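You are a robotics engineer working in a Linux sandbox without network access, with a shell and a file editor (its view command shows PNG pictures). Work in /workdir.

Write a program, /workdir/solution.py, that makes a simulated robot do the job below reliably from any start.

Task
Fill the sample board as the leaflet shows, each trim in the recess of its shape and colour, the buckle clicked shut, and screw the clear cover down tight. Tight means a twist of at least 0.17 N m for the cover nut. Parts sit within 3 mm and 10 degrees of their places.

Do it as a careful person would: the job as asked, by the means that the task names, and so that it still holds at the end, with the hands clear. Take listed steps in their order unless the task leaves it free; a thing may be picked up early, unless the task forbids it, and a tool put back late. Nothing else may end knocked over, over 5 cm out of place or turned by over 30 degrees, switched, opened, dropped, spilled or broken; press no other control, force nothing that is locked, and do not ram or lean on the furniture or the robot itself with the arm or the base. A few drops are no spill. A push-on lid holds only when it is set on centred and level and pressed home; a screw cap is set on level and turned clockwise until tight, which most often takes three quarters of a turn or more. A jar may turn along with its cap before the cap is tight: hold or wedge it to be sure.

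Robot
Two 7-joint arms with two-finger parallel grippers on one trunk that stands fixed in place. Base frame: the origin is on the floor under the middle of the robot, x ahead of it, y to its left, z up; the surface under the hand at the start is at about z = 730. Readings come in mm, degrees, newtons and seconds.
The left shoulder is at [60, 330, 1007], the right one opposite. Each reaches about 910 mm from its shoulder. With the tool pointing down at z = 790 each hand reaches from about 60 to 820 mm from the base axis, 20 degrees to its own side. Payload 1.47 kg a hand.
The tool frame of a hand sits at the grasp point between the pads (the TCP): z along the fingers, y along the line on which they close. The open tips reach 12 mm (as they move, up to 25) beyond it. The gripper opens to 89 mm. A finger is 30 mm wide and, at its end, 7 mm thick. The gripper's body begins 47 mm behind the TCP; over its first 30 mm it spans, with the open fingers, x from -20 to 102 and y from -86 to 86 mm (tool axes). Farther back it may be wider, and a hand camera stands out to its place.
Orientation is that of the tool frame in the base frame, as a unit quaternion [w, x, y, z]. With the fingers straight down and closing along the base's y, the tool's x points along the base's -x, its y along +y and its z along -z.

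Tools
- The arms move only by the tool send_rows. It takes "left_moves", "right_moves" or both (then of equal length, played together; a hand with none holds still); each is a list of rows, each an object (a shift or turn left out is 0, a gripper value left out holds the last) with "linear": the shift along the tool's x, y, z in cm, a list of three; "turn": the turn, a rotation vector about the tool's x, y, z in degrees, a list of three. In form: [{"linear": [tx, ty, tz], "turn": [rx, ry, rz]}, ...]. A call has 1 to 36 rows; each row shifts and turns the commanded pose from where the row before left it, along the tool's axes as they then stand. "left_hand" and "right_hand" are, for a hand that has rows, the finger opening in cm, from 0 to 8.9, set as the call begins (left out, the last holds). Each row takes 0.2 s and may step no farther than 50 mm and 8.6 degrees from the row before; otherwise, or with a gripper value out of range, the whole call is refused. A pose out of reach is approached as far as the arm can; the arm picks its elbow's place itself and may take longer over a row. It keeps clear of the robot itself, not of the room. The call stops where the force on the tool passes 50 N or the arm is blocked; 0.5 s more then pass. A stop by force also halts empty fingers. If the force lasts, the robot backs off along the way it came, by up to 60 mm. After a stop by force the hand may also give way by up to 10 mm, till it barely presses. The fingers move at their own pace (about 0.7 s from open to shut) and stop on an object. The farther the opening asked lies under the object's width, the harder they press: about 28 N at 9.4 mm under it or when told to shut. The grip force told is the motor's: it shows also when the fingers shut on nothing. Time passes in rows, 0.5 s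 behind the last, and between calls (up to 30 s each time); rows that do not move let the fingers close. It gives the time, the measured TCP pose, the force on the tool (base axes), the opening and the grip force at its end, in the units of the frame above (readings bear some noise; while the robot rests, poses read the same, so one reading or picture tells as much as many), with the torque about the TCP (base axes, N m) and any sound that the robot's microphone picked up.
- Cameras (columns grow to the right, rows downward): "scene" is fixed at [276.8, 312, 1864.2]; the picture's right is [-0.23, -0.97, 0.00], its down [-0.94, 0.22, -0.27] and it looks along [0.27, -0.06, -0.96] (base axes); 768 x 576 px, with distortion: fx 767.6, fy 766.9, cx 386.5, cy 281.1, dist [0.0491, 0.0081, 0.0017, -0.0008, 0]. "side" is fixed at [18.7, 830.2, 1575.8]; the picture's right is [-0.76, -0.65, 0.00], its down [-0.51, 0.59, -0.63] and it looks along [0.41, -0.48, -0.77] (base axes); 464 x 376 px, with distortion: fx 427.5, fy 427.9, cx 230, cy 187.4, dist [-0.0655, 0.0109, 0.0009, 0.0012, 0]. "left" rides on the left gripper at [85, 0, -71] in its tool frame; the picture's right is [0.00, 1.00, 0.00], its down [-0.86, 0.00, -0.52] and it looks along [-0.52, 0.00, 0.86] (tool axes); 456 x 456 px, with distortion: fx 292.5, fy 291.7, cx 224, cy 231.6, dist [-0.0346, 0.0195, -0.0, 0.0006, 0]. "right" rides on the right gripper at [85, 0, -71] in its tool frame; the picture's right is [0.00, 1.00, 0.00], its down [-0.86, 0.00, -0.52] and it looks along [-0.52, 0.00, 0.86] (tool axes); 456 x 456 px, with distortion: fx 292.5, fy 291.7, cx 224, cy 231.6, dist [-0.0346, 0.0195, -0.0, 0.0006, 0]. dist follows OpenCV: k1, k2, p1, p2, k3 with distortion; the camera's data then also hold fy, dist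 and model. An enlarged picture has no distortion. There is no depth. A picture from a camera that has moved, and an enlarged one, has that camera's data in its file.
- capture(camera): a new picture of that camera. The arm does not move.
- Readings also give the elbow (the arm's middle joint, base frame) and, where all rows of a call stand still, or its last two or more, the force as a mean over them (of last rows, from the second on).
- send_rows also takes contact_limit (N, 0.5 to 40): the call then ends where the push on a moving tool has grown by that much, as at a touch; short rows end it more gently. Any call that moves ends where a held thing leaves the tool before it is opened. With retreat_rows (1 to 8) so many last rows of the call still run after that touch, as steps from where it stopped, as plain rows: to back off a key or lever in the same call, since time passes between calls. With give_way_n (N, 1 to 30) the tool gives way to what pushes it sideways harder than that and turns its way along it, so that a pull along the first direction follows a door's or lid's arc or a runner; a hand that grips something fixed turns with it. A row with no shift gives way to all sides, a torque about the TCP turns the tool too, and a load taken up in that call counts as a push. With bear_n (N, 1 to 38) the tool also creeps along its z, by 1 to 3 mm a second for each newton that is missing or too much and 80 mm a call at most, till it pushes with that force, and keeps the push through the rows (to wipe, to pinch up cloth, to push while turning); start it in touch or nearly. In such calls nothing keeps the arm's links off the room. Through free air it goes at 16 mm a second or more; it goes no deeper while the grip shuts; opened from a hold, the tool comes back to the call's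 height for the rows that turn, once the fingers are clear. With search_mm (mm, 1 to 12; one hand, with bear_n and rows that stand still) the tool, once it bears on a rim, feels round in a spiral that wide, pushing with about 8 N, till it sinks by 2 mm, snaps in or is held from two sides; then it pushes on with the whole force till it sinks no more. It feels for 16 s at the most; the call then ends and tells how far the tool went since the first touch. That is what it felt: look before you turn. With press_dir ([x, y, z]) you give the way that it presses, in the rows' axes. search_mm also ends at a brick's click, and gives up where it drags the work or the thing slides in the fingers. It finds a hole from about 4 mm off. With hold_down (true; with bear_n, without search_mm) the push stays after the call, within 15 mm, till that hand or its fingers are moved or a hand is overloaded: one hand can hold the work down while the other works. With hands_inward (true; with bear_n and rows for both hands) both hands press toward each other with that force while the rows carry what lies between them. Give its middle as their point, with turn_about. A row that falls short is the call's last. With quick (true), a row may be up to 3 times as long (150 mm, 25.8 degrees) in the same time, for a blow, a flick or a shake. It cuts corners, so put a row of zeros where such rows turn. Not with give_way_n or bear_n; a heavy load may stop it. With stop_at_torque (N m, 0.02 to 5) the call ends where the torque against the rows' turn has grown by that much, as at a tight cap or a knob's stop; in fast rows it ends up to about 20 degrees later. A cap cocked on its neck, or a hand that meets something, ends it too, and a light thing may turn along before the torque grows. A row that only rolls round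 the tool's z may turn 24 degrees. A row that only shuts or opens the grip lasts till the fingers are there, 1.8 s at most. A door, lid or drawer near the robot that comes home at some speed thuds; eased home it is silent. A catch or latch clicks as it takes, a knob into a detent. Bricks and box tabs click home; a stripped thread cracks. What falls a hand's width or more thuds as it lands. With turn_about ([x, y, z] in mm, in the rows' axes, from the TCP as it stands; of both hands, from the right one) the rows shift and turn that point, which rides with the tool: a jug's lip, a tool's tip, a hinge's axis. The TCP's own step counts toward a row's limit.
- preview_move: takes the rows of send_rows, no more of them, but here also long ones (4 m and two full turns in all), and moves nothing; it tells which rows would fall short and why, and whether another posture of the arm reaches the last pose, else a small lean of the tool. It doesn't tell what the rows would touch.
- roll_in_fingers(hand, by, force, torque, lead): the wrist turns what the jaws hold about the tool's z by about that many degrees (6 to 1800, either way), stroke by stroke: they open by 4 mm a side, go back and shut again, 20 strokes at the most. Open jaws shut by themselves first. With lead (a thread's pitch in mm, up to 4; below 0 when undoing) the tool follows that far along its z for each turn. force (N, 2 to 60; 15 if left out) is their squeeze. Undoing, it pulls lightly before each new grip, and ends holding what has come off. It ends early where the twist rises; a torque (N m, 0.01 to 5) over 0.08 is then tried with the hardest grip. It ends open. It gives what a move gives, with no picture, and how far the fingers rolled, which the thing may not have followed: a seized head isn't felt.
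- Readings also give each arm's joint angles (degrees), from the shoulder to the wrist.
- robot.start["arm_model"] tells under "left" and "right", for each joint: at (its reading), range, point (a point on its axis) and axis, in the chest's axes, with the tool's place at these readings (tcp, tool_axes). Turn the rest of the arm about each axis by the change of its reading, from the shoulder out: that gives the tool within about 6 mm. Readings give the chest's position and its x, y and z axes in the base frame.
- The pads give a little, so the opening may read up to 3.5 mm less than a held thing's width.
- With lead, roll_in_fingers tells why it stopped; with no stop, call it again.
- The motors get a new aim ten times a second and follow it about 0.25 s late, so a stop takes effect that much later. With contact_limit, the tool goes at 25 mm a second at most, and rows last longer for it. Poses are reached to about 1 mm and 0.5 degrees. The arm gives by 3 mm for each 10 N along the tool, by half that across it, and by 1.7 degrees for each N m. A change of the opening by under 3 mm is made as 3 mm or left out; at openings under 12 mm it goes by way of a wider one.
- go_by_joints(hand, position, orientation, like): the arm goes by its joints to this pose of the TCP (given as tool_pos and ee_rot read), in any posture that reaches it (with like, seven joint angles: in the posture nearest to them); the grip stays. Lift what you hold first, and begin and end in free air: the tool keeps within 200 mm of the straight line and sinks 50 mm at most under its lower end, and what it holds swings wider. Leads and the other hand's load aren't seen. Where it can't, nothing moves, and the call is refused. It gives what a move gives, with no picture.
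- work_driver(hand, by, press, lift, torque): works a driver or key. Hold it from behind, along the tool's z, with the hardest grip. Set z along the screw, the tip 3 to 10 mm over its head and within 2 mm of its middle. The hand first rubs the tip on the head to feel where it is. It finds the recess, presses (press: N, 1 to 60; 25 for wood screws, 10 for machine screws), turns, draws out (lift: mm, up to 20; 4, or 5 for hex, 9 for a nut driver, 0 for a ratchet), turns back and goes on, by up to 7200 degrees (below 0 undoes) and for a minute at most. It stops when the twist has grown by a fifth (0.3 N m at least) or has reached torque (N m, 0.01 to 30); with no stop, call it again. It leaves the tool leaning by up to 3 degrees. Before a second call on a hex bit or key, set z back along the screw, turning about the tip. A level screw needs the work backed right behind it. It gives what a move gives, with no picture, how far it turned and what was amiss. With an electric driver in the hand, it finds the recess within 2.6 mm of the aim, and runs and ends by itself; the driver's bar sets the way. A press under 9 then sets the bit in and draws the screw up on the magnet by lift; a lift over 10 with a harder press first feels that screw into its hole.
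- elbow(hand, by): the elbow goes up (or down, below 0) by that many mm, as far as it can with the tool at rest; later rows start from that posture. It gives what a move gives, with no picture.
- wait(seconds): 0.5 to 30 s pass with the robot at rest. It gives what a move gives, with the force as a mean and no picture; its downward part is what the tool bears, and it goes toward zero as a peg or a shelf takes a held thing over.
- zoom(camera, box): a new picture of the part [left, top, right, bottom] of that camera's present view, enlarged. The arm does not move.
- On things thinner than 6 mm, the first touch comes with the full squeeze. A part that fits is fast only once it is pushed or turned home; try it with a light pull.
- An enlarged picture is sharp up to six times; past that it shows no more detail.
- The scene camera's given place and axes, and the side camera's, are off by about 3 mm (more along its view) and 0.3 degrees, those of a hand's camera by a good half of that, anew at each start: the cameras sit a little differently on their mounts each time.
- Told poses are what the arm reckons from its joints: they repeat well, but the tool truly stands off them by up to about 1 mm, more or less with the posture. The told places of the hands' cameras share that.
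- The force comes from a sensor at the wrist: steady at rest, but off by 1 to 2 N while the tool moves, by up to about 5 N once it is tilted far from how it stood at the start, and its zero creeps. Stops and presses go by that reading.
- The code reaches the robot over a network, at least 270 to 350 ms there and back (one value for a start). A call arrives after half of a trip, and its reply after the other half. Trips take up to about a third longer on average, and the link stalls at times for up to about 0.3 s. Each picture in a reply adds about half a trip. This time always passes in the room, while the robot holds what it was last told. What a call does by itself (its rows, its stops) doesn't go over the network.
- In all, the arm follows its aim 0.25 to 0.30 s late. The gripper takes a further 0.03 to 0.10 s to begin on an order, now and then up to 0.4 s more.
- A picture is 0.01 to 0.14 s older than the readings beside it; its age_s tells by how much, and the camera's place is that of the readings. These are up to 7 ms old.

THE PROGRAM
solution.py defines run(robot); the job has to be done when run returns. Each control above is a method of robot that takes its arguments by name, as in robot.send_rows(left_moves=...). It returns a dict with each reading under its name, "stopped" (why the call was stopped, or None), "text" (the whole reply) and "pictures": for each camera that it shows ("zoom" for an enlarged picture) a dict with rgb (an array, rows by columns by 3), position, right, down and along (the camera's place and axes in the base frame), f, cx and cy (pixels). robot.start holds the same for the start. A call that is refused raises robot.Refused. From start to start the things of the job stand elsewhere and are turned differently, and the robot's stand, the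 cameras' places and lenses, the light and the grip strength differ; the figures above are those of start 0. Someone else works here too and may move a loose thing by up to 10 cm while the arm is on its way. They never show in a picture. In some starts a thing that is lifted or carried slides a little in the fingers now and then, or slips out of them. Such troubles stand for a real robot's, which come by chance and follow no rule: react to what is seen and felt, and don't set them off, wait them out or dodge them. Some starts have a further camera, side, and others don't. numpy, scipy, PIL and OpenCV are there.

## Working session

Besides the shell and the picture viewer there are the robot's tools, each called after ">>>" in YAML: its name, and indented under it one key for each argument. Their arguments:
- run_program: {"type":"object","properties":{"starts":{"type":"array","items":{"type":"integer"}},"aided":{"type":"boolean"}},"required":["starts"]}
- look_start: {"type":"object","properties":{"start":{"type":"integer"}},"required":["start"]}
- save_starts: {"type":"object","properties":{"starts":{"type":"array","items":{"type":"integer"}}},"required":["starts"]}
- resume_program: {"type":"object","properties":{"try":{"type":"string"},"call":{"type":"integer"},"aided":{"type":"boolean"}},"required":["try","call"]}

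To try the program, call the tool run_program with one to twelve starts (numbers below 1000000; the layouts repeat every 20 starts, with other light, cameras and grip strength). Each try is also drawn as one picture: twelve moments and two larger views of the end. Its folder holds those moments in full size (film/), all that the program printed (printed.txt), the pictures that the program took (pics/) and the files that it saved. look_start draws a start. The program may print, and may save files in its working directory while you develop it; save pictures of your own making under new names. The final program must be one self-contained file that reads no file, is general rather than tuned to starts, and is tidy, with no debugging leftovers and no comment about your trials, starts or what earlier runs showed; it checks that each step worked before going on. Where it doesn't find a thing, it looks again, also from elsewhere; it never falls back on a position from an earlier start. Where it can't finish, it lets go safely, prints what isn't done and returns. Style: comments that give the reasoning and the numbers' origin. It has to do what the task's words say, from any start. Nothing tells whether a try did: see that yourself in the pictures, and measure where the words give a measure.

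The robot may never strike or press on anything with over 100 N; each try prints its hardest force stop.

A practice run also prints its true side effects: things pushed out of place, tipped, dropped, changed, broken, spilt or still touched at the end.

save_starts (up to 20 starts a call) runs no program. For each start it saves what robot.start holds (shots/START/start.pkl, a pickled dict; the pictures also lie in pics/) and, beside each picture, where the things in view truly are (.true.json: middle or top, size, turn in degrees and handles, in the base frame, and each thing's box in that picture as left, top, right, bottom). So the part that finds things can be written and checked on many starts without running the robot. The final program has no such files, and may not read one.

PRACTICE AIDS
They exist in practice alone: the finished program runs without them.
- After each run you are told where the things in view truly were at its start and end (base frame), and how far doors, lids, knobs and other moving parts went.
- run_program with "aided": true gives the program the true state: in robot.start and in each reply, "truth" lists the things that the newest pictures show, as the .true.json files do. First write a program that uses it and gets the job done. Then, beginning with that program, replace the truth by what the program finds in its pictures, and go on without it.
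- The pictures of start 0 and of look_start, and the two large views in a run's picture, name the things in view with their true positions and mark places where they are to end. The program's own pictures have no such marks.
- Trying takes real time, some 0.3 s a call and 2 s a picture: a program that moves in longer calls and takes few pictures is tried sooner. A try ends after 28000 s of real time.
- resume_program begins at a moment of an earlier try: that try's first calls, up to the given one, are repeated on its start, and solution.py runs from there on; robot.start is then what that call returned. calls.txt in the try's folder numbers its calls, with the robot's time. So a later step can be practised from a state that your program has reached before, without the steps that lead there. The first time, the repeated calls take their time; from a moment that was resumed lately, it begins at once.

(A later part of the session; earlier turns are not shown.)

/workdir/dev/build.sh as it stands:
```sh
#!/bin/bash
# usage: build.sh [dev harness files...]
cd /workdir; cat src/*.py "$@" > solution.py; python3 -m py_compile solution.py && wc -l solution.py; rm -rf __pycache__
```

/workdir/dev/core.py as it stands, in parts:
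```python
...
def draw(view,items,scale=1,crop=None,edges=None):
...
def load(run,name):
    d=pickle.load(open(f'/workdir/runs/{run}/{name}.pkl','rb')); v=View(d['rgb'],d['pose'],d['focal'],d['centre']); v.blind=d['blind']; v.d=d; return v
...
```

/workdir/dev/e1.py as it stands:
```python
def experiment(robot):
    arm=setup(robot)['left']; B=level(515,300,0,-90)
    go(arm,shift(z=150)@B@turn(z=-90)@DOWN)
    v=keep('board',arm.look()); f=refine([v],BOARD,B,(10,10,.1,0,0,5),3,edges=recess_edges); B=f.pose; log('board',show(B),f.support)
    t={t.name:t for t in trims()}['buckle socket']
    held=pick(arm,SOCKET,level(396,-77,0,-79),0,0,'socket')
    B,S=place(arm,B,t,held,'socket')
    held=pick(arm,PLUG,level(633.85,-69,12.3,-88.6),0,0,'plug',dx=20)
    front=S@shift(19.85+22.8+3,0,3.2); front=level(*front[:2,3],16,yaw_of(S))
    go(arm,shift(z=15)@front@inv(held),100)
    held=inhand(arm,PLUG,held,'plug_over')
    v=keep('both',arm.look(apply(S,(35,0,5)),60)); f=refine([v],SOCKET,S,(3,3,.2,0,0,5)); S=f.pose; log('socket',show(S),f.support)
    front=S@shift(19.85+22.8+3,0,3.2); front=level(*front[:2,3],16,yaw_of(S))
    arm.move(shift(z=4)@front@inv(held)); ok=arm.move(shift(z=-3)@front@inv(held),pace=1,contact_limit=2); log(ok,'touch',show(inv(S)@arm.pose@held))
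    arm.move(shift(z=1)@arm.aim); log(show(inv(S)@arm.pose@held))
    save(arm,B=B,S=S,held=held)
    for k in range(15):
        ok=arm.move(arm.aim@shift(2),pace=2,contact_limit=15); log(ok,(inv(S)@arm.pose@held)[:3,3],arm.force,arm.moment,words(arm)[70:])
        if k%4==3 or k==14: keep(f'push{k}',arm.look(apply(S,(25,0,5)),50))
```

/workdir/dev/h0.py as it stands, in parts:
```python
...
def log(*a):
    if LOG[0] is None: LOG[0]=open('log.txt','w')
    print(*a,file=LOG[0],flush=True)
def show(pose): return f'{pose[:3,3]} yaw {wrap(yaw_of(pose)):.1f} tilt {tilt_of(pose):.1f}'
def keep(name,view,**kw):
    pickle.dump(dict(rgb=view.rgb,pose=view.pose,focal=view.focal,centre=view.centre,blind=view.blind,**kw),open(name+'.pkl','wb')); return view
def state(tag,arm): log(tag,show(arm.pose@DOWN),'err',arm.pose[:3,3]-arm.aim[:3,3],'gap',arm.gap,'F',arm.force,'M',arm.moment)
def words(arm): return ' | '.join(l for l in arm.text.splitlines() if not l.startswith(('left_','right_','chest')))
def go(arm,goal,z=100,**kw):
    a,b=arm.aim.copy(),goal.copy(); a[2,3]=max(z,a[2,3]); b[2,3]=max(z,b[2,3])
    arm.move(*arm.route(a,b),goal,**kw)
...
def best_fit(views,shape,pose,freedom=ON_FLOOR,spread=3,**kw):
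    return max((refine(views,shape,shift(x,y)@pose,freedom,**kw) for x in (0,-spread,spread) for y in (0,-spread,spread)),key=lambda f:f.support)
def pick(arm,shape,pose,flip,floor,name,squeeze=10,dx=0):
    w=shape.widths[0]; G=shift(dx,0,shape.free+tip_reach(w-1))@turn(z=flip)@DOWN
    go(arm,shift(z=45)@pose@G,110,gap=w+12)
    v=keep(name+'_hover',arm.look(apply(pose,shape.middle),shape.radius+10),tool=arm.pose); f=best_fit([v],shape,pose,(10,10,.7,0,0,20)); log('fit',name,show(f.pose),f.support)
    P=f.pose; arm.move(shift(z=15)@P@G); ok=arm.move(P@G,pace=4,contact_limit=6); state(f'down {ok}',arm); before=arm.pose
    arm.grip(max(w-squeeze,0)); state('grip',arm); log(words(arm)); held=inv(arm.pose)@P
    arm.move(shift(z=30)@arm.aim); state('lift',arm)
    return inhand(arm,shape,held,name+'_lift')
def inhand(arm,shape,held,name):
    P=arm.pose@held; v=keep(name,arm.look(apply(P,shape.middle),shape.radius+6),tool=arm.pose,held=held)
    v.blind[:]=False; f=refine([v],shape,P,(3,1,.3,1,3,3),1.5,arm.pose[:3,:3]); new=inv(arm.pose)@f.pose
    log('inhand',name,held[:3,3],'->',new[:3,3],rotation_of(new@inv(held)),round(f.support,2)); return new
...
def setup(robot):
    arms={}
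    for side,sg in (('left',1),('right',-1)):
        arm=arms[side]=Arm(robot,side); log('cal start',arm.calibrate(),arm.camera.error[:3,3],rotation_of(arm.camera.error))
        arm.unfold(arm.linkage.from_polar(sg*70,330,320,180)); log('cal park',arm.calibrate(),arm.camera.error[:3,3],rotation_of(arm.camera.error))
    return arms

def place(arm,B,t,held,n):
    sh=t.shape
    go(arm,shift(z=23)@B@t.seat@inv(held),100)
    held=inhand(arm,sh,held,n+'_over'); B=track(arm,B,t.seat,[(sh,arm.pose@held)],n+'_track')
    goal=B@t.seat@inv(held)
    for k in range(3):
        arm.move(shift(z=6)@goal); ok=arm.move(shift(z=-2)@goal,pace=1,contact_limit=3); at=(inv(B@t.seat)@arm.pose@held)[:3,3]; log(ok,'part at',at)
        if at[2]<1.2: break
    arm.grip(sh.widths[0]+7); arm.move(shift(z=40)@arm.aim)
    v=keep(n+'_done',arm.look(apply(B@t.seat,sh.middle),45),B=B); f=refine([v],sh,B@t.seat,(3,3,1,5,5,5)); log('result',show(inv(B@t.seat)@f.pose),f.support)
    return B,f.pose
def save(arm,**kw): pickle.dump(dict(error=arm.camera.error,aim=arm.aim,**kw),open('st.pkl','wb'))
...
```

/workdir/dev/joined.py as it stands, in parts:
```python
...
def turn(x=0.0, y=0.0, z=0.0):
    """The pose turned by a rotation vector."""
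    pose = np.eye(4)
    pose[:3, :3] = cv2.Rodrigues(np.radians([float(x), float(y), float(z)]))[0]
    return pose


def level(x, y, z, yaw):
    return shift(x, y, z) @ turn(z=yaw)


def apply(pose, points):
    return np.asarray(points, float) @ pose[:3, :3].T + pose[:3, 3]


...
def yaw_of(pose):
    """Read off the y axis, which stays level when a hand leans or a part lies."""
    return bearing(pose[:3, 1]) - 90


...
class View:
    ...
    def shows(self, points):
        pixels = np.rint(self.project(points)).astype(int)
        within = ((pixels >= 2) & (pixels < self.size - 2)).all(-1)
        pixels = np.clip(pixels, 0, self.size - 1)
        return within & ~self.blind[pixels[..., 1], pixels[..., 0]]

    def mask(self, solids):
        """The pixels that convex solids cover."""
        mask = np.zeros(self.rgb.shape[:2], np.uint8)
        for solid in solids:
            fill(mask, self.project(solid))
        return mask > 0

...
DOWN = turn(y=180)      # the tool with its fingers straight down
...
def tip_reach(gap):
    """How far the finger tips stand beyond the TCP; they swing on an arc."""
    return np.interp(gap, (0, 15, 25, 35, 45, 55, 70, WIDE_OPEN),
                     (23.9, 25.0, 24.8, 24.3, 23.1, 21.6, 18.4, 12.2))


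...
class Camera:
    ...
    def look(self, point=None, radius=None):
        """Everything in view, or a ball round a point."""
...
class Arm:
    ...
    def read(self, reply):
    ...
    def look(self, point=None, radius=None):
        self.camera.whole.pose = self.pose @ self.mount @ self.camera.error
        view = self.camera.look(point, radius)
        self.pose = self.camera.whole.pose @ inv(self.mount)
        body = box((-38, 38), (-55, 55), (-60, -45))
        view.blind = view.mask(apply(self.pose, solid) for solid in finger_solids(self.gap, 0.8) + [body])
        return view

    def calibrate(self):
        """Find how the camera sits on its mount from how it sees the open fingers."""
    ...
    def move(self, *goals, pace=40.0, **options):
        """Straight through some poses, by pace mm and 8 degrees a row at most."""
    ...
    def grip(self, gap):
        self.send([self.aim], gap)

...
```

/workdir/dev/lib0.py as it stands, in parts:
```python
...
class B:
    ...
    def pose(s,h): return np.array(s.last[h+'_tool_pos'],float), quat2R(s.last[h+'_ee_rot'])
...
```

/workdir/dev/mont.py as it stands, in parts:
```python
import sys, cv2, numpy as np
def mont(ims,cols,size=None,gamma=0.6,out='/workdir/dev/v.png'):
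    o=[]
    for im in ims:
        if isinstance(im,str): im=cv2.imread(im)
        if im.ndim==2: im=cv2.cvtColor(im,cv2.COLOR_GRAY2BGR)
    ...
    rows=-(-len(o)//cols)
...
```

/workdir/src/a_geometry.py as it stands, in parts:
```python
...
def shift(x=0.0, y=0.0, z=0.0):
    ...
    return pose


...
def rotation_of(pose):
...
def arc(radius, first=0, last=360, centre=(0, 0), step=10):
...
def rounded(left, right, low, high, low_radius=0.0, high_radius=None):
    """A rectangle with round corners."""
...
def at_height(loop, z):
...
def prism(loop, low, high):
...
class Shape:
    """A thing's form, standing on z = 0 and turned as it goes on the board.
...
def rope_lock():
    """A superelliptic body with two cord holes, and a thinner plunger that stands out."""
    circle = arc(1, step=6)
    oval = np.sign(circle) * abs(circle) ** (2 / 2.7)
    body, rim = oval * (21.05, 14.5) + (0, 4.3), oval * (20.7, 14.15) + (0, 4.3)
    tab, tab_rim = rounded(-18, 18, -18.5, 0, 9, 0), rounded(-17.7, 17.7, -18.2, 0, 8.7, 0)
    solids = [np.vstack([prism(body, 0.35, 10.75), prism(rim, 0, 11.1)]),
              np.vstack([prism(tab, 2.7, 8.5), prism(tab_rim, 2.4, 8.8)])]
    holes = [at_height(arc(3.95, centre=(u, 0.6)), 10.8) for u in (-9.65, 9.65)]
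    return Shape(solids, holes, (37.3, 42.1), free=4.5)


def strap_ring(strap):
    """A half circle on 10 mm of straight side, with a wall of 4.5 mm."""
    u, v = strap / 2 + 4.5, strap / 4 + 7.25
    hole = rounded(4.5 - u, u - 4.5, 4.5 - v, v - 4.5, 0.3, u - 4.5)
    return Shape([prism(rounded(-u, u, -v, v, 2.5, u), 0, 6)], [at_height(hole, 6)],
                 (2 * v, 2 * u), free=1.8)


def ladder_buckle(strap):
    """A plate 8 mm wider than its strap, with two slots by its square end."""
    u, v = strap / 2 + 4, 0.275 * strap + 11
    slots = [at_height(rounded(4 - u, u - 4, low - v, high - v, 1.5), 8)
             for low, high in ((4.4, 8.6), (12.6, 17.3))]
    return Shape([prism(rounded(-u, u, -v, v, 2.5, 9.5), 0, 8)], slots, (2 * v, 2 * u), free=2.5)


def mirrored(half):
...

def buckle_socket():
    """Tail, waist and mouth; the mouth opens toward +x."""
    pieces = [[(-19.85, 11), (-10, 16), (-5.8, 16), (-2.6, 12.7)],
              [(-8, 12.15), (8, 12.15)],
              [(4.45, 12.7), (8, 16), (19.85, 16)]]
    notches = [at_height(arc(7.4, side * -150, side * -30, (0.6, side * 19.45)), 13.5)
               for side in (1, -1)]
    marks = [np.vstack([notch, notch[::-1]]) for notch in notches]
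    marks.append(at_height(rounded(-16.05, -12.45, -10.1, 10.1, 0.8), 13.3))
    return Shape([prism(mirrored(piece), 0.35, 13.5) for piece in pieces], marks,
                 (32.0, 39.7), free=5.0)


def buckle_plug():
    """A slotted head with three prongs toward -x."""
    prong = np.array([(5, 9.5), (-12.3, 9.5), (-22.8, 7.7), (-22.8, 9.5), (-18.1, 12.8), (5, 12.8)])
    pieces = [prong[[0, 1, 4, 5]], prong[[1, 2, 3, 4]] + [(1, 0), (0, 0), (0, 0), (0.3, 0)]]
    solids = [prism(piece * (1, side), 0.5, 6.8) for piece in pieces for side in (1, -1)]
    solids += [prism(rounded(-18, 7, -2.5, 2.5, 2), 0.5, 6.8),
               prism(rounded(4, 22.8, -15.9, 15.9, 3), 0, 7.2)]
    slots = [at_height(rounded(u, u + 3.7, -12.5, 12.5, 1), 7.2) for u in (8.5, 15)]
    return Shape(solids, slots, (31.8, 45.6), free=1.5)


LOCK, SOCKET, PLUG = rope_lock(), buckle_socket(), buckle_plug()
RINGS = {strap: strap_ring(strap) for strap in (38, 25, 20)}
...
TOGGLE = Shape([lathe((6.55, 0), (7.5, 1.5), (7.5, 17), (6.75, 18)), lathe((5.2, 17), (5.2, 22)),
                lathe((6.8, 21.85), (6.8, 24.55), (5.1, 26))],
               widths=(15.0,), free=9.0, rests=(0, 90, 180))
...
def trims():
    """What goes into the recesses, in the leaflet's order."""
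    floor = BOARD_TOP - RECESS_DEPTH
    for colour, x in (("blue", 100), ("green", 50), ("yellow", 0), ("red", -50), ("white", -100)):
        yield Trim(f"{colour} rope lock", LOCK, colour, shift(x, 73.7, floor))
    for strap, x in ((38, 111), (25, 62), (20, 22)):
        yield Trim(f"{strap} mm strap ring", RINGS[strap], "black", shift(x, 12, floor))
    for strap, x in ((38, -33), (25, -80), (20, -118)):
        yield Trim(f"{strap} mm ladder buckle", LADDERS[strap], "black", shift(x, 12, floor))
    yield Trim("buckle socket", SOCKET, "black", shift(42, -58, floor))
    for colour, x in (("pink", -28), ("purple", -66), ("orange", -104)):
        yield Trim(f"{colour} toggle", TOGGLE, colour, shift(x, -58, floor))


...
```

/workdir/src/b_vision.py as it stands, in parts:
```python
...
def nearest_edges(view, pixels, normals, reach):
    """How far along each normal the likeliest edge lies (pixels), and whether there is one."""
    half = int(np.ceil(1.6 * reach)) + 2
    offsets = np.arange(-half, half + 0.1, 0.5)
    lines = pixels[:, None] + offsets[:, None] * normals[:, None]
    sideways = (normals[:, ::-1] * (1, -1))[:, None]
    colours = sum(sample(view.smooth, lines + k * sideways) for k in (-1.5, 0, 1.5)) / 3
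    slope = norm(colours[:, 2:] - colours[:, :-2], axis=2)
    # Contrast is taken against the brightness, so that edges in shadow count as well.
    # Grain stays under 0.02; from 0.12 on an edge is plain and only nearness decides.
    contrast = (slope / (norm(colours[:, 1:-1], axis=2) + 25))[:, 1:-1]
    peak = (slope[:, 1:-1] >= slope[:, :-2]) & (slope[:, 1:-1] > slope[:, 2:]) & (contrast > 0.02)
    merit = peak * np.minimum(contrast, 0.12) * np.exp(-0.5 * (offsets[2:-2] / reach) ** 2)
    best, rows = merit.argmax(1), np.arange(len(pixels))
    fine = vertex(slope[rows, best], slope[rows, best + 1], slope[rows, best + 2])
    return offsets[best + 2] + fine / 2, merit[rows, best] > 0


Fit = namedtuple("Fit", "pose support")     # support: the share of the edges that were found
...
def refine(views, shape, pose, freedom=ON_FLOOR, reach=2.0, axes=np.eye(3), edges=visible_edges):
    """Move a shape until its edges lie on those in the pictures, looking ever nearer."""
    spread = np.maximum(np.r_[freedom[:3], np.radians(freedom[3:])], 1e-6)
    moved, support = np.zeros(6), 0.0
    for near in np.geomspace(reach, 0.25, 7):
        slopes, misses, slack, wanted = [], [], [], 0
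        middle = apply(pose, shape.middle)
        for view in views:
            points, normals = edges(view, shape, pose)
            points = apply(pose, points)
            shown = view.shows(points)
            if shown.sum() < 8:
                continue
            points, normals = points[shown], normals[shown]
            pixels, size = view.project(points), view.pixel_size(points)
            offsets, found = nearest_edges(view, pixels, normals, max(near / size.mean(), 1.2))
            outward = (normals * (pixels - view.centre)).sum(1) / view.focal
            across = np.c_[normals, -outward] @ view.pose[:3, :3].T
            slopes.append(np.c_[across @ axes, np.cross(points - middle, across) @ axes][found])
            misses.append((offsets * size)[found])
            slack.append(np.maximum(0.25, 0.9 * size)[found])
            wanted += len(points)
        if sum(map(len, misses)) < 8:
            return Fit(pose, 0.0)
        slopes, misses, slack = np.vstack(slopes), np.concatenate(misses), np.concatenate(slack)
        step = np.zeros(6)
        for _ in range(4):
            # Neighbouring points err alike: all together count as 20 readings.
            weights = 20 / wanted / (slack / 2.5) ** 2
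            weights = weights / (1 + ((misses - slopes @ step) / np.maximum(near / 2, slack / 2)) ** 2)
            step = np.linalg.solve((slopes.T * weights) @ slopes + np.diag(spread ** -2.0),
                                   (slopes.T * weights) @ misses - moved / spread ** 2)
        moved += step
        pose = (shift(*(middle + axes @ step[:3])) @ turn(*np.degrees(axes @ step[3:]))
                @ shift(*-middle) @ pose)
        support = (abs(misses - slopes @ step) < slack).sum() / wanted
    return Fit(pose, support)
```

View /workdir/dev/v.png

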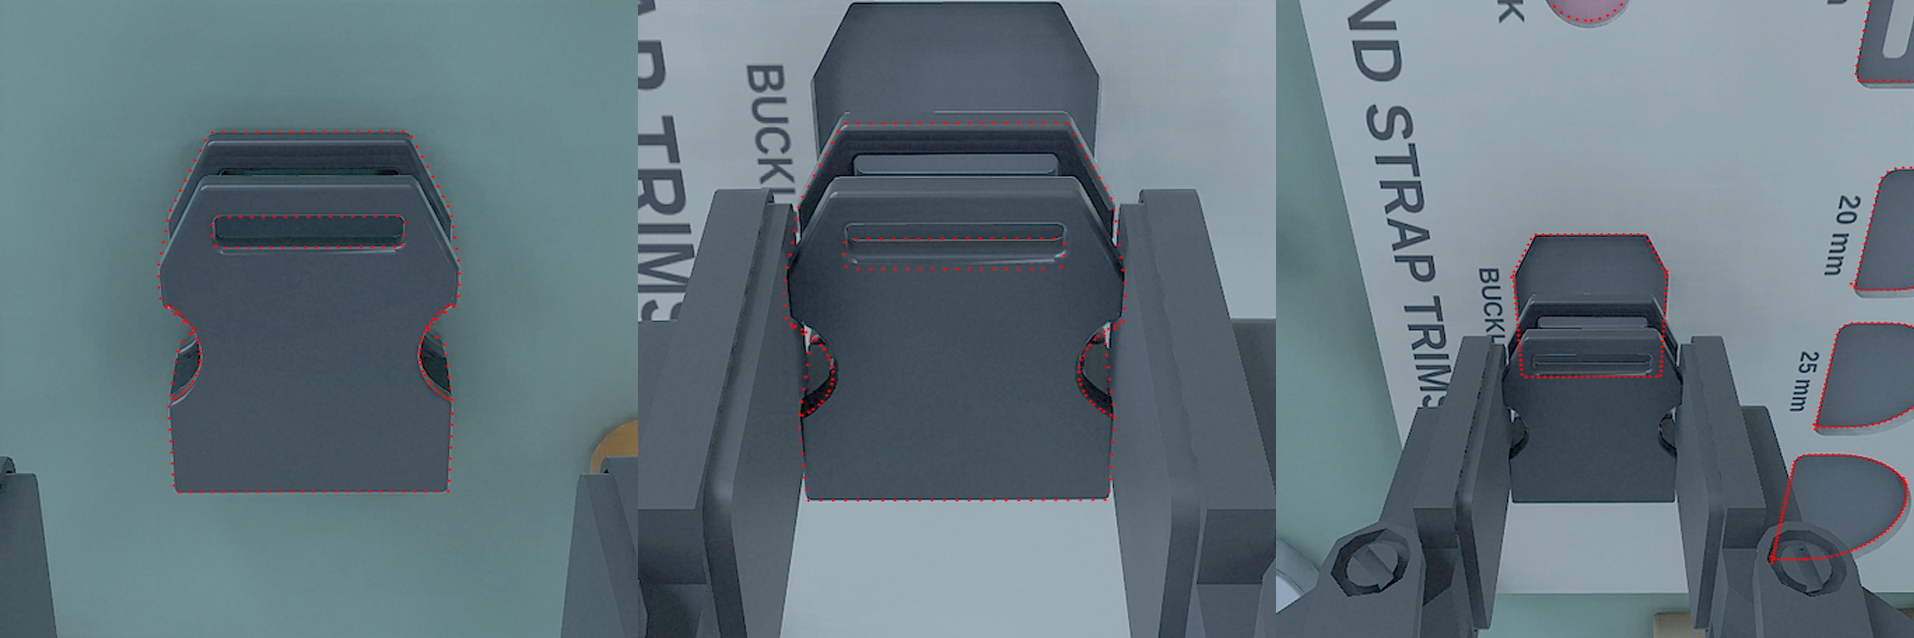

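```bash
cd /workdir; python3 - <<'E'
s=open('src/a_geometry.py').read()
a=s.index('def buckle_socket'); b=s.index("def buckle_plug")
s=s[:a]+'''def buckle_socket():
    """Tail, waist and mouth; the mouth opens toward +x."""
    tail, mouth = [(-19.85, 11), (-10, 16), (-5.9, 16)], [(7.3, 16), (19.85, 16)]
    notch = arc(7.4, -150, -30, (0.6, 19.45))
    pieces = [tail + [notch[3]], [(-8, 12.15), (8, 12.15)], [notch[-4]] + mouth]
    marks = [at_height(mirrored(np.vstack([tail, notch, mouth])), 13.5),
             at_height(rounded(-16.05, -12.45, -10.1, 10.1, 0.8), 13.3)]
    return Shape([prism(mirrored(piece), 0.35, 13.5) for piece in pieces], marks,
                 (32.0, 39.7), free=5.0)


'''+s[b:]
s=s.replace("return Shape(solids, holes, (37.3, 42.1)","return Shape(solids, holes + [at_height((body + rim) / 2, 11)], (37.3, 42.1)")
s=s.replace('''    return Shape([prism(rounded(-u, u, -v, v, 2.5, u), 0, 6)], [at_height(hole, 6)],
                 (2 * v, 2 * u), free=1.8)''','''    outline = rounded(-u, u, -v, v, 2.5, u)
    return Shape([prism(outline, 0, 6)], [at_height(hole, 6), at_height(outline, 6)],
                 (2 * v, 2 * u), free=2.0)''')
s=s.replace('''    return Shape([prism(rounded(-u, u, -v, v, 2.5, 9.5), 0, 8)], slots, (2 * v, 2 * u), free=2.5)''','''    outline = rounded(-u, u, -v, v, 3, 9)
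    return Shape([prism(outline, 0, 8)], slots + [at_height(outline, 8)], (2 * v, 2 * u), free=3.2)''')
s=s.replace("shift(42, -58, floor)","shift(41.85, -58, floor)")
open('src/a_geometry.py','w').write(s)
s=open('src/b_vision.py').read()
s=s.replace('''"""How far along each normal the likeliest edge lies (pixels), and whether there is one."""''','''"""How far along each normal the likeliest edge lies (pixels), and how plain it is (0 to 1)."""''')
s=s.replace("return offsets[best + 2] + fine / 2, merit[rows, best] > 0","return offsets[best + 2] + fine / 2, np.minimum((peak * contrast)[rows, best] / 0.06, 1)")
s=s.replace("slopes, misses, slack, wanted = [], [], [], 0","slopes, misses, slack, plain = [], [], [], []")
s=s.replace('''            offsets, found = nearest_edges(''','''            offsets, strengths = nearest_edges(''')
s=s.replace('''@ axes][found])
            misses.append((offsets * size)[found])
            slack.append(np.maximum(0.25, 0.9 * size)[found])
            wanted += len(points)
        if sum(map(len, misses)) < 8:
            return Fit(pose, 0.0)
        slopes, misses, slack = np.vstack(slopes), np.concatenate(misses), np.concatenate(slack)
''','''@ axes])
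            misses.append(offsets * size)
            slack.append(np.maximum(0.25, 0.9 * size))
            plain.append(strengths)
        if not slopes:
            return Fit(pose, 0.0)
        slopes, misses, slack, plain = map(np.concatenate, (slopes, misses, slack, plain))
''')
s=s.replace("weights = 20 / wanted / (slack / 2.5) ** 2","weights = 20 * plain / len(plain) / (slack / 2.5) ** 2")
s=s.replace("support = (abs(misses - slopes @ step) < slack).sum() / wanted","support = np.mean(plain / (1 + ((misses - slopes @ step) / slack) ** 4))")
open('src/b_vision.py','w').write(s)
E
cd dev; cat > t2.py <<'E'
from core import *
for r,n,sh in [('009_start0','socket_lift',SOCKET),('009_start0','socket_over',SOCKET),('009_start0','plug_lift',PLUG),('009_start0','plug_over',PLUG)]+[('008_start0',f'{a}_{b}',s) for a,s in (('socket',SOCKET),('lock',LOCK),('ring',RINGS[38]),('toggle',TOGGLE)) for b in ('lift','over','in')]:
    v=load(r,n); v.blind[:]=False; T=v.d['tool']; h=load(r,n.split('_')[0]+'_lift').d['held']; out=[]; t=time.time()
    F=[refine([v],sh,T@shift(x)@h,(3,1,2,1,3,3),1.,T[:3,:3]) for x in (0,-1,1,-2,2,-4,4)]
    f=max(F,key=lambda f:f.support); H=inv(T)@f.pose
    print(n,h[:3,3],H[:3,3],rotation_of(H@inv(h)),np.array([f.support for f in F]),round(time.time()-t,2))
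E
python3 t2.py | sed 's/  */ /g'
```

```text
socket_lift [-0.18 -0.46 29.77] [-0.91 -0.04 30.44] [ 0.21 -1.1 -0.14] [0.86 0.81 0.88 0.69 0.77 0.42 0.71] 0.16
socket_over [-0.18 -0.46 29.77] [-1.17 -0.06 30.64] [ 0.27 -1.17 -0.1 ] [0.83 0.78 0.84 0.65 0.75 0.41 0.42] 0.15
plug_lift [20.18 -0.71 27.13] [20.23 -0.03 27. ] [ 0.1 0.19 -0.02] [0.88 0.88 0.88 0.88 0.72 0.61 0.57] 0.24
plug_over [20.18 -0.71 27.13] [20.03 0. 26.95] [ 0.15 0.92 -0.17] [0.84 0.84 0.84 0.84 0.66 0.56 0.57] 0.23
socket_lift [ 0.31 0.52 30.1 ] [ 0.08 0. 30.4 ] [ 0.05 -1.28 0.32] [0.83 0.83 0.86 0.68 0.77 0.44 0.72] 0.15
socket_over [ 0.31 0.52 30.1 ] [-0.11 0.01 30.5 ] [ 0.1 -1.33 0.35] [0.82 0.77 0.83 0.67 0.76 0.41 0.71] 0.16
socket_in [ 0.31 0.52 30.1 ] [-0.16 0. 30.57] [ 0.09 -1.33 0.3 ] [0.84 0.79 0.81 0.66 0.78 0.4 0.53] 0.15
lock_lift [-0.45 0.1 28.21] [-2.83 -0.17 29.92] [-0.64 -3.47 -0.38] [0.77 0.77 0.77 0.74 0.77 0.51 0.51] 0.14
lock_over [-0.45 0.1 28.21] [-2.84 -0.17 29.97] [-0.56 -3.51 -0.37] [0.78 0.78 0.78 0.75 0.78 0.54 0.54] 0.14
lock_in [-0.45 0.1 28.21] [-3.03 -0.18 29.97] [-0.46 -4.03 -0.16] [0.75 0.75 0.74 0.71 0.74 0.51 0.35] 0.14
ring_lift [-0.05 0.23 26.2 ] [-0.33 0.05 26.77] [-0.03 -0.36 -0.79] [0.86 0.85 0.85 0.85 0.85 0.39 0.46] 0.12
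ring_over [-0.05 0.23 26.2 ] [-0.29 0.04 26.72] [-0.05 -0.3 -0.8 ] [0.87 0.87 0.87 0.87 0.87 0.44 0.47] 0.13
ring_in [-0.05 0.23 26.2 ] [-0.15 0.1 26.32] [-0.67 -0.29 -0.97] [0.86 0.86 0.86 0.86 0.86 0.36 0.45] 0.12
toggle_lift [-1.01 0.36 34.63] [-1.54 0.06 34.83] [ 0.06 -0.3 -0.08] [0.84 0.84 0.84 0.84 0.84 0.82 0.48] 0.13
toggle_over [-1.01 0.36 34.63] [-1.5 -0.01 34.93] [ 0.16 0.69 -0.31] [0.79 0.8 0.8 0.8 0.8 0.4 0.37] 0.12
toggle_in [-1.01 0.36 34.63] [-2.75 -0.09 36.74] [0.27 3.86 0.63] [0.79 0.79 0.8 0.79 0.79 0.81 0.5 ] 0.12
```

```bash
cd /workdir; python3 - <<'E'
s=open('dev/h0.py').read()
s=s.replace("f=refine([v],shape,P,(3,1,.3,1,3,3),1.5,arm.pose[:3,:3]);","f=max((refine([v],shape,arm.pose@shift(x)@held,(3,1,.05,.5,.3,3),1.,arm.pose[:3,:3]) for x in (0,-1,1)),key=lambda f:f.support);")
s=s.replace("before=arm.pose\n","""v=keep(name+'_pre',arm.look(apply(P,shape.middle),shape.radius+6),tool=arm.pose); f=best_fit([v],shape,P,(3,3,.5,0,0,5),1,reach=1.); P=f.pose; log('pre',show(P),f.support)\n""")
s=s.replace("for k in range(3):\n        arm.move(shift(z=6)@goal)","for k in (0,.9,-.9):\n        goal=B@t.seat@inv(held)@shift(k); arm.move(shift(z=6)@goal)")
s=s.replace("if not l.startswith(('left_','right_','chest'))","if not l.startswith(('left_','right_','chest','left joints allow','right joints allow'))").replace("; state('grip',arm); log(words(arm))","").replace("; state('lift',arm)","")
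s=s.replace("; log('cal park',arm.calibrate(),arm.camera.error[:3,3],rotation_of(arm.camera.error))","")
open('dev/h0.py','w').write(s)
s=open('dev/e1.py').read()
s=s[:s.index("    save(arm,B=B")]+'''    ok=arm.move(arm.aim@shift(23.5),pace=2,contact_limit=2); log(ok,(inv(S)@arm.pose@held)[:3,3],arm.force)
    for k in range(3):
        ok=arm.move(arm.aim@shift(1),pace=2,contact_limit=15); log(ok,(inv(S)@arm.pose@held)[:3,3],arm.force,arm.moment,words(arm))
    arm.grip(40); arm.move(shift(z=40)@arm.aim)
    def measure(n):
        v=keep(n,arm.look(apply(S,(12,0,5)),50)); a=best_fit([v],SOCKET,S,(3,3,.3,0,3,5)); v.blind|=v.mask(apply(a.pose,s) for s in SOCKET.solids); b=best_fit([v],PLUG,a.pose@shift(19,0,3.3),(5,3,.3,0,0,5)); log(n,show(a.pose),a.support,'plug',show(inv(a.pose)@b.pose),b.support); return a.pose,b.pose
    S,P=measure('started')
    L=(inv(S)@P)[0,3]+22.8+19.85; S0=level(*S[:2,3],13,yaw_of(S))
    at=lambda g: S0@shift(-19.85+g/2,0,3+2+tip_reach(g))@turn(z=-90)@DOWN
    arm.move(shift(z=30)@at(L),gap=L+8); ok=arm.move(at(L),pace=3,contact_limit=5); state(f'astride {ok}',arm)
    save(arm,B=B,S=S)
    for g in (L+2,L-2,L-6,L-12):
        arm.move(at(max(min(g,L),58.5)),gap=g); state(f'squeeze {g}',arm); log(words(arm)); keep(f'sq{int(round(L-g))}',arm.look(apply(S,(12,0,5)),50))
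    arm.grip(68); arm.move(shift(z=40)@arm.aim); measure('shut')
    # cover
    C=level(539,604,0,3)
    for k,yaw in enumerate((90,180,270)):
        go(arm,shift(z=140)@C@turn(z=yaw)@DOWN,gap=89); keep(f'cover{k}',arm.look(),tool=arm.pose)
        for j,p in enumerate(((137,96,3),(-137,-96,3),(0,0,12))):
            v=arm.look(apply(C,p),25)
            if v.shows(apply(C,p)): keep(f'cover{k}_{j}',v,tool=arm.pose)
    save(arm,B=B,S=S)
'''
open('dev/e1.py','w').write(s)
E
dev/build.sh dev/h0.py dev/e1.py
```

```text
734 solution.py
```

>>> run_program:
  starts: [0]
  aided: true

```text
start 0: the program ran to its end; ended at 131 s after 77 calls; force stops 0; side effects: none; picture: runs/010_start0/film.png
truly, at the start (base frame, mm): sample rope lock middle [346.0, 138.0, 736.0], turned -75.0 degrees; sample rope lock middle [406.0, 9.0, 736.0], turned 149.0 degrees; sample rope lock middle [334.0, 34.0, 736.0], turned -130.0 degrees; sample rope lock middle [524.0, -184.0, 736.0], turned 56.0 degrees; sample rope lock middle [738.0, 49.0, 736.0], turned 119.0 degrees; narrow ladder buckle middle [508.0, -7.0, 753.0], turned -88.0 degrees; medium ladder buckle middle [510.0, -67.0, 753.0], turned -88.0 degrees; wide ladder buckle middle [506.0, 68.0, 753.0], turned -88.0 degrees; narrow strap ring middle [571.0, 79.0, 752.0], turned -88.0 degrees; medium strap ring middle [575.0, -66.0, 752.0], turned -88.0 degrees; wide strap ring middle [573.0, 9.0, 752.0], turned -88.0 degrees; barrel toggle middle [443.0, -93.0, 743.0], turned -92.0 degrees; barrel toggle middle [312.0, 226.0, 743.0], turned 136.0 degrees; barrel toggle middle [367.0, -145.0, 743.0], turned 98.0 degrees; buckle socket middle [396.0, -77.0, 737.0], turned 11.0 degrees;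 board cover middle [539.0, 604.0, 743.0], turned 3.0 degrees
truly, at the end (base frame, mm): sample rope lock middle [346.0, 138.0, 736.0], turned -75.0 degrees; sample rope lock middle [406.0, 9.0, 736.0], turned 149.0 degrees; sample rope lock middle [334.0, 34.0, 736.0], turned -130.0 degrees; sample rope lock middle [524.0, -184.0, 736.0], turned 56.0 degrees; sample rope lock middle [738.0, 49.0, 736.0], turned 119.0 degrees; narrow ladder buckle middle [508.0, -7.0, 753.0], turned -88.0 degrees; medium ladder buckle middle [510.0, -67.0, 753.0], turned -88.0 degrees; wide ladder buckle middle [506.0, 68.0, 753.0], turned -88.0 degrees; narrow strap ring middle [571.0, 79.0, 752.0], turned -88.0 degrees; medium strap ring middle [575.0, -66.0, 752.0], turned -88.0 degrees; wide strap ring middle [573.0, 9.0, 752.0], turned -88.0 degrees; barrel toggle middle [443.0, -93.0, 743.0], turned -92.0 degrees; barrel toggle middle [312.0, 226.0, 743.0], turned 136.0 degrees; barrel toggle middle [367.0, -145.0, 743.0], turned 98.0 degrees; buckle socket middle [456.0, 259.0, 749.0], turned 0.0 degrees; board cover middle [539.0, 604.0, 743.0], turned 3.0 degrees
```

```bash
cd /workdir; R=$(ls -d runs/*|tail -1); cut -c1-330 $R/log.txt | sed 's/  */ /g' | tail -n +3; ls $R | grep cover | tr '\n' ' '; cd dev; python3 - <<E
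from core import *
mont([draw(load('$R'[5:],n),[]) for n in ('started','sq2','sq6','sq12','shut')],5,380,1)
E
```

```text
board [515.14 299.35 0.02] yaw -90.1 tilt 0.0 0.7920257985011532
fit socket [395.15 -76.63 0.17] yaw -78.8 tilt 0.0 0.9052098770095093
down True [395.4 -76.5 29.5] yaw -78.8 tilt 0.2 err [ 0.19 0.1 -0.12] gap 44.5 F [-0.2 0.1 0. ] M [-0.02 -0.04 0.01]
pre [395.34 -76.81 -0.1 ] yaw -78.8 tilt 0.0 0.9221051439230273
inhand socket_lift [-0.38 -0.13 29.8 ] -> [-0.22 -0.12 29.8 ] [ 0.19 -0.2 0.08] 0.85
inhand socket_over [-0.22 -0.12 29.8 ] -> [-0.3 0.02 29.81] [-0.08 -0.07 -0.23] 0.78
track [-0.92 0.96 -0.2 ] [514.2 300.34 -0.18] yaw -90.1 tilt 0.0 0.84
False part at [-0.37 -0.28 2.27]
False part at [-0.01 0.56 2.17]
False part at [ 0.59 -0.54 1.97]
result [ 0.88 -0.39 -0.92] yaw -0.2 tilt 0.3 0.8143148401684399
fit plug [634.05 -68.99 11.37] yaw -88.7 tilt 0.0 0.9075632740254145
down True [634.2 -89. 36.2] yaw -88.9 tilt 0.0 err [-0.24 -0.01 -0.88] gap 44.1 F [ 0. 0. -0.1] M [0. 0. 0.]
pre [633.9 -68.7 11.22] yaw -88.6 tilt 0.0 0.8936822699304043
inhand plug_lift [20.4 0.01 25.18] -> [20.03 -0.02 25.18] [ 0.16 -0.08 0.11] 0.89
inhand plug_over [20.03 -0.02 25.18] -> [19.96 -0.04 25.17] [0.01 0. 0.17] 0.84
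socket [455.82 257.69 11.93] yaw -90.0 tilt 0.3 0.8606958533370384
False touch [46.44 -0.25 2.78] yaw 0.2 tilt 0.1
[45.33 0.04 4.17] yaw 0.2 tilt 0.1
True [21.54 -0.07 3.75] [ 0.1 -0.1 0. ]
True [20.74 0.42 3.74] [-0.2 -0.2 -0.3] [ 0.03 -0.03 0. ] clock: 80.7
True [19.54 -0.48 3.73] [ 0. -0.1 0. ] [0. 0. 0.] clock: 81.8
True [18.24 -0.08 3.43] [-0.2 -0.1 0. ] [ 0.01 -0.04 0.01] clock: 83.0
started [455.99 258.4 11.99] yaw -90.0 tilt 0.5 0.7905352132952196 plug [18.99 0.02 3.09] yaw -0.0 tilt 0.0 0.9457787821311212
astride True [456.2 247.3 39.1] yaw 179.9 tilt 0.3 err [ 0.14 -0.09 0.64] gap 69.9 F [-0.1 -0.3 0.1] M [ 0.04 -0.01 0. ]
squeeze 63.63905229930753 [456.1 247.3 39.1] yaw 179.9 tilt 0.3 err [ 0.08 -0.1 0.73] gap 64.0 F [-0.1 0.1 0.3] M [-0.01 -0.02 0. ]
clock: 94.2
squeeze 59.63905229930753 [455.8 248.3 38.8] yaw -179.9 tilt 0.2 err [-0.16 -0.1 0.15] gap 60.4 F [ 0.6 -2.7 1.2] M [-0.07 0. 0.02]
clock: 97.1
squeeze 55.63905229930753 [456.1 248.7 39.5] yaw -179.9 tilt 0.2 err [ 0.08 -0.24 0.52] gap 59.3 F [ 0.2 -3.4 2. ] M [-0.07 -0.02 0.03]
clock: 99.3 | heard: snap
squeeze 49.63905229930753 [456.1 248.8 39.6] yaw -179.9 tilt 0.2 err [ 0.08 -0.16 0.6 ] gap 58.7 F [ 0. -3.2 2.3] M [-0.1 -0.09 0.03]
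clock: 105.8
shut [456.59 258.14 11.98] yaw -90.3 tilt 1.8 0.8301603610414344 plug [15.93 -0.14 3.27] yaw 0.2 tilt 0.0 0.8097977244990571
cover0.pkl cover0_1.pkl cover0_2.pkl cover1.pkl cover1_1.pkl cover1_2.pkl cover2.pkl cover2_0.pkl cover2_2.pkl 
```

View /workdir/dev/v.png

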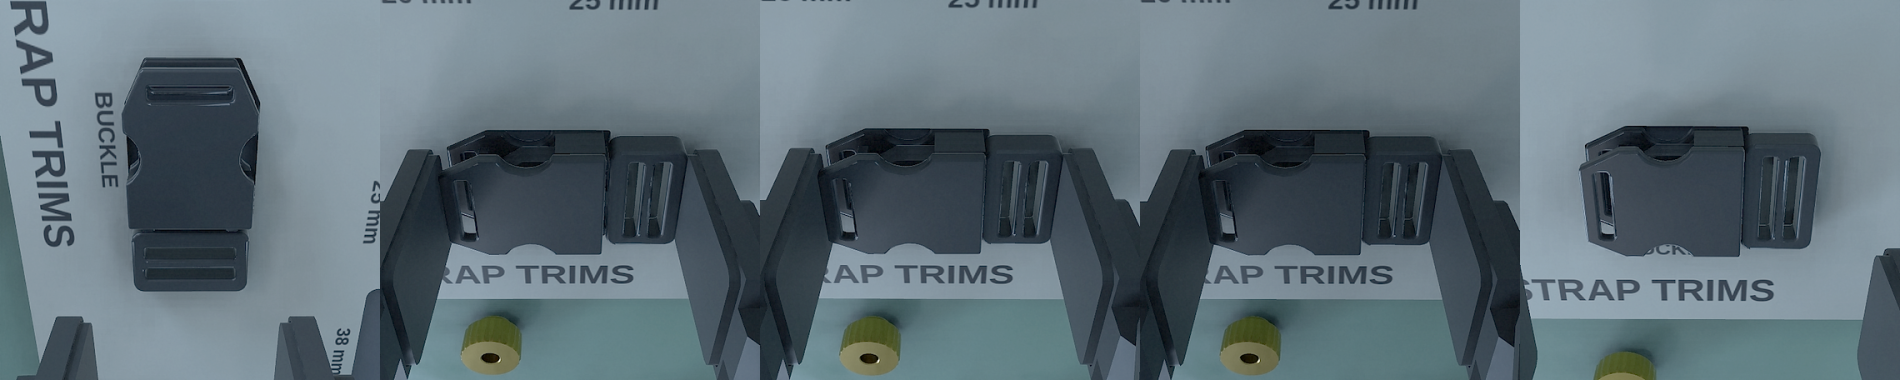

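```bash
cd /workdir; cp dev/e1.py dev/e_buckle.py; cat > dev/e1.py <<'E'
def experiment(robot):
    arm=setup(robot)['left']; B=level(514.3,299.5,0,-90.1)
    for yaw in (-90,0,180):
        go(arm,shift(z=150)@B@turn(z=yaw)@shift(-35)@DOWN)
        for k,(x,y) in enumerate(itertools.product((-1,1),(-1,1))): keep(f'board{yaw}_{k}',arm.look(apply(B,(65*x,45*y,16)),85),tool=arm.pose)
    for n,p in (('table',(42,-135,0)),('top',(90,-58,16)),('recess',(42,-58,13)),('ladder',(-33,12,13)),('top2',(-33,-30,16)),('post',(137,-96,40)),('table2',(137,-125,0))):
        G=B@shift(*p)@shift(z=23.9)@DOWN; go(arm,shift(z=6)@G,90,gap=0); z=[]
        for k in range(3):
            arm.move(shift(z=-4)@G,pace=.7,contact_limit=2); z.append((arm.pose[2,3]-23.9,arm.force[2])); arm.move(shift(z=3)@G)
        log(n,np.array(z).T.ravel())
E
dev/build.sh dev/h0.py dev/e1.py; cd dev;  python3 - <<E
from core import *
mont([draw(load('010_start0',n),[]) for n in ('cover0','cover0_1','cover0_2','cover1_1','cover1','cover2','cover2_0','cover2_2')],4,400,1)
E
```

```text
707 solution.py
```

>>> run_program:
  starts: [0]
  aided: true

```text
start 0: the program ran to its end; ended at 136 s after 70 calls; force stops 1, the hardest at 51 N; side effects: none; picture: runs/011_start0/film.png
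truly, at the start (base frame, mm): sample rope lock middle [346.0, 138.0, 736.0], turned -75.0 degrees; sample rope lock middle [406.0, 9.0, 736.0], turned 149.0 degrees; sample rope lock middle [334.0, 34.0, 736.0], turned -130.0 degrees; sample rope lock middle [524.0, -184.0, 736.0], turned 56.0 degrees; sample rope lock middle [738.0, 49.0, 736.0], turned 119.0 degrees; narrow ladder buckle middle [508.0, -7.0, 753.0], turned -88.0 degrees; medium ladder buckle middle [510.0, -67.0, 753.0], turned -88.0 degrees; wide ladder buckle middle [506.0, 68.0, 753.0], turned -88.0 degrees; narrow strap ring middle [571.0, 79.0, 752.0], turned -88.0 degrees; medium strap ring middle [575.0, -66.0, 752.0], turned -88.0 degrees; wide strap ring middle [573.0, 9.0, 752.0], turned -88.0 degrees; barrel toggle middle [443.0, -93.0, 743.0], turned -92.0 degrees; barrel toggle middle [312.0, 226.0, 743.0], turned 136.0 degrees; barrel toggle middle [367.0, -145.0, 743.0], turned 98.0 degrees; buckle socket middle [396.0, -77.0, 737.0], turned 11.0 degrees; board cover middle [539.0, 604.0, 743.0], turned 3.0 degrees
truly, at the end (base frame, mm): sample rope lock middle [346.0, 138.0, 736.0], turned -75.0 degrees; sample rope lock middle [406.0, 9.0, 736.0], turned 149.0 degrees; sample rope lock middle [334.0, 34.0, 736.0], turned -130.0 degrees; sample rope lock middle [524.0, -184.0, 736.0], turned 56.0 degrees; sample rope lock middle [738.0, 49.0, 736.0], turned 119.0 degrees; narrow ladder buckle middle [508.0, -7.0, 753.0], turned -88.0 degrees; medium ladder buckle middle [510.0, -67.0, 753.0], turned -88.0 degrees; wide ladder buckle middle [506.0, 68.0, 753.0], turned -88.0 degrees; narrow strap ring middle [571.0, 79.0, 752.0], turned -88.0 degrees; medium strap ring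 middle [575.0, -66.0, 752.0], turned -88.0 degrees; wide strap ring middle [573.0, 9.0, 752.0], turned -88.0 degrees; barrel toggle middle [443.0, -93.0, 743.0], turned -92.0 degrees; barrel toggle middle [312.0, 226.0, 743.0], turned 136.0 degrees; barrel toggle middle [367.0, -145.0, 743.0], turned 98.0 degrees; buckle socket middle [396.0, -77.0, 737.0], turned 11.0 degrees; board cover middle [539.0, 604.0, 743.0], turned 3.0 degrees
```

```bash
cd /workdir; R=$(ls -d runs/*|tail -1); cut -c1-330 $R/log.txt | sed 's/  */ /g' | tail -n +3
```

```text
table [12.9 0.3 0.2 -0.4 0.6 0.4]
top [15. 15.1 15. 0.3 0.5 0.1]
recess [11.8 12.1 12. 0.3 0.2 5. ]
ladder [11.8 12.1 11.9 0. 0.5 1.8]
top2 [15.1 14.9 15. 0.2 0.4 0.3]
post [40.8 40.9 40.7 2.2 0.1 0.1]
table2 [ 0.2 -0. 0.3 0.4 -0.1 0.3]
```

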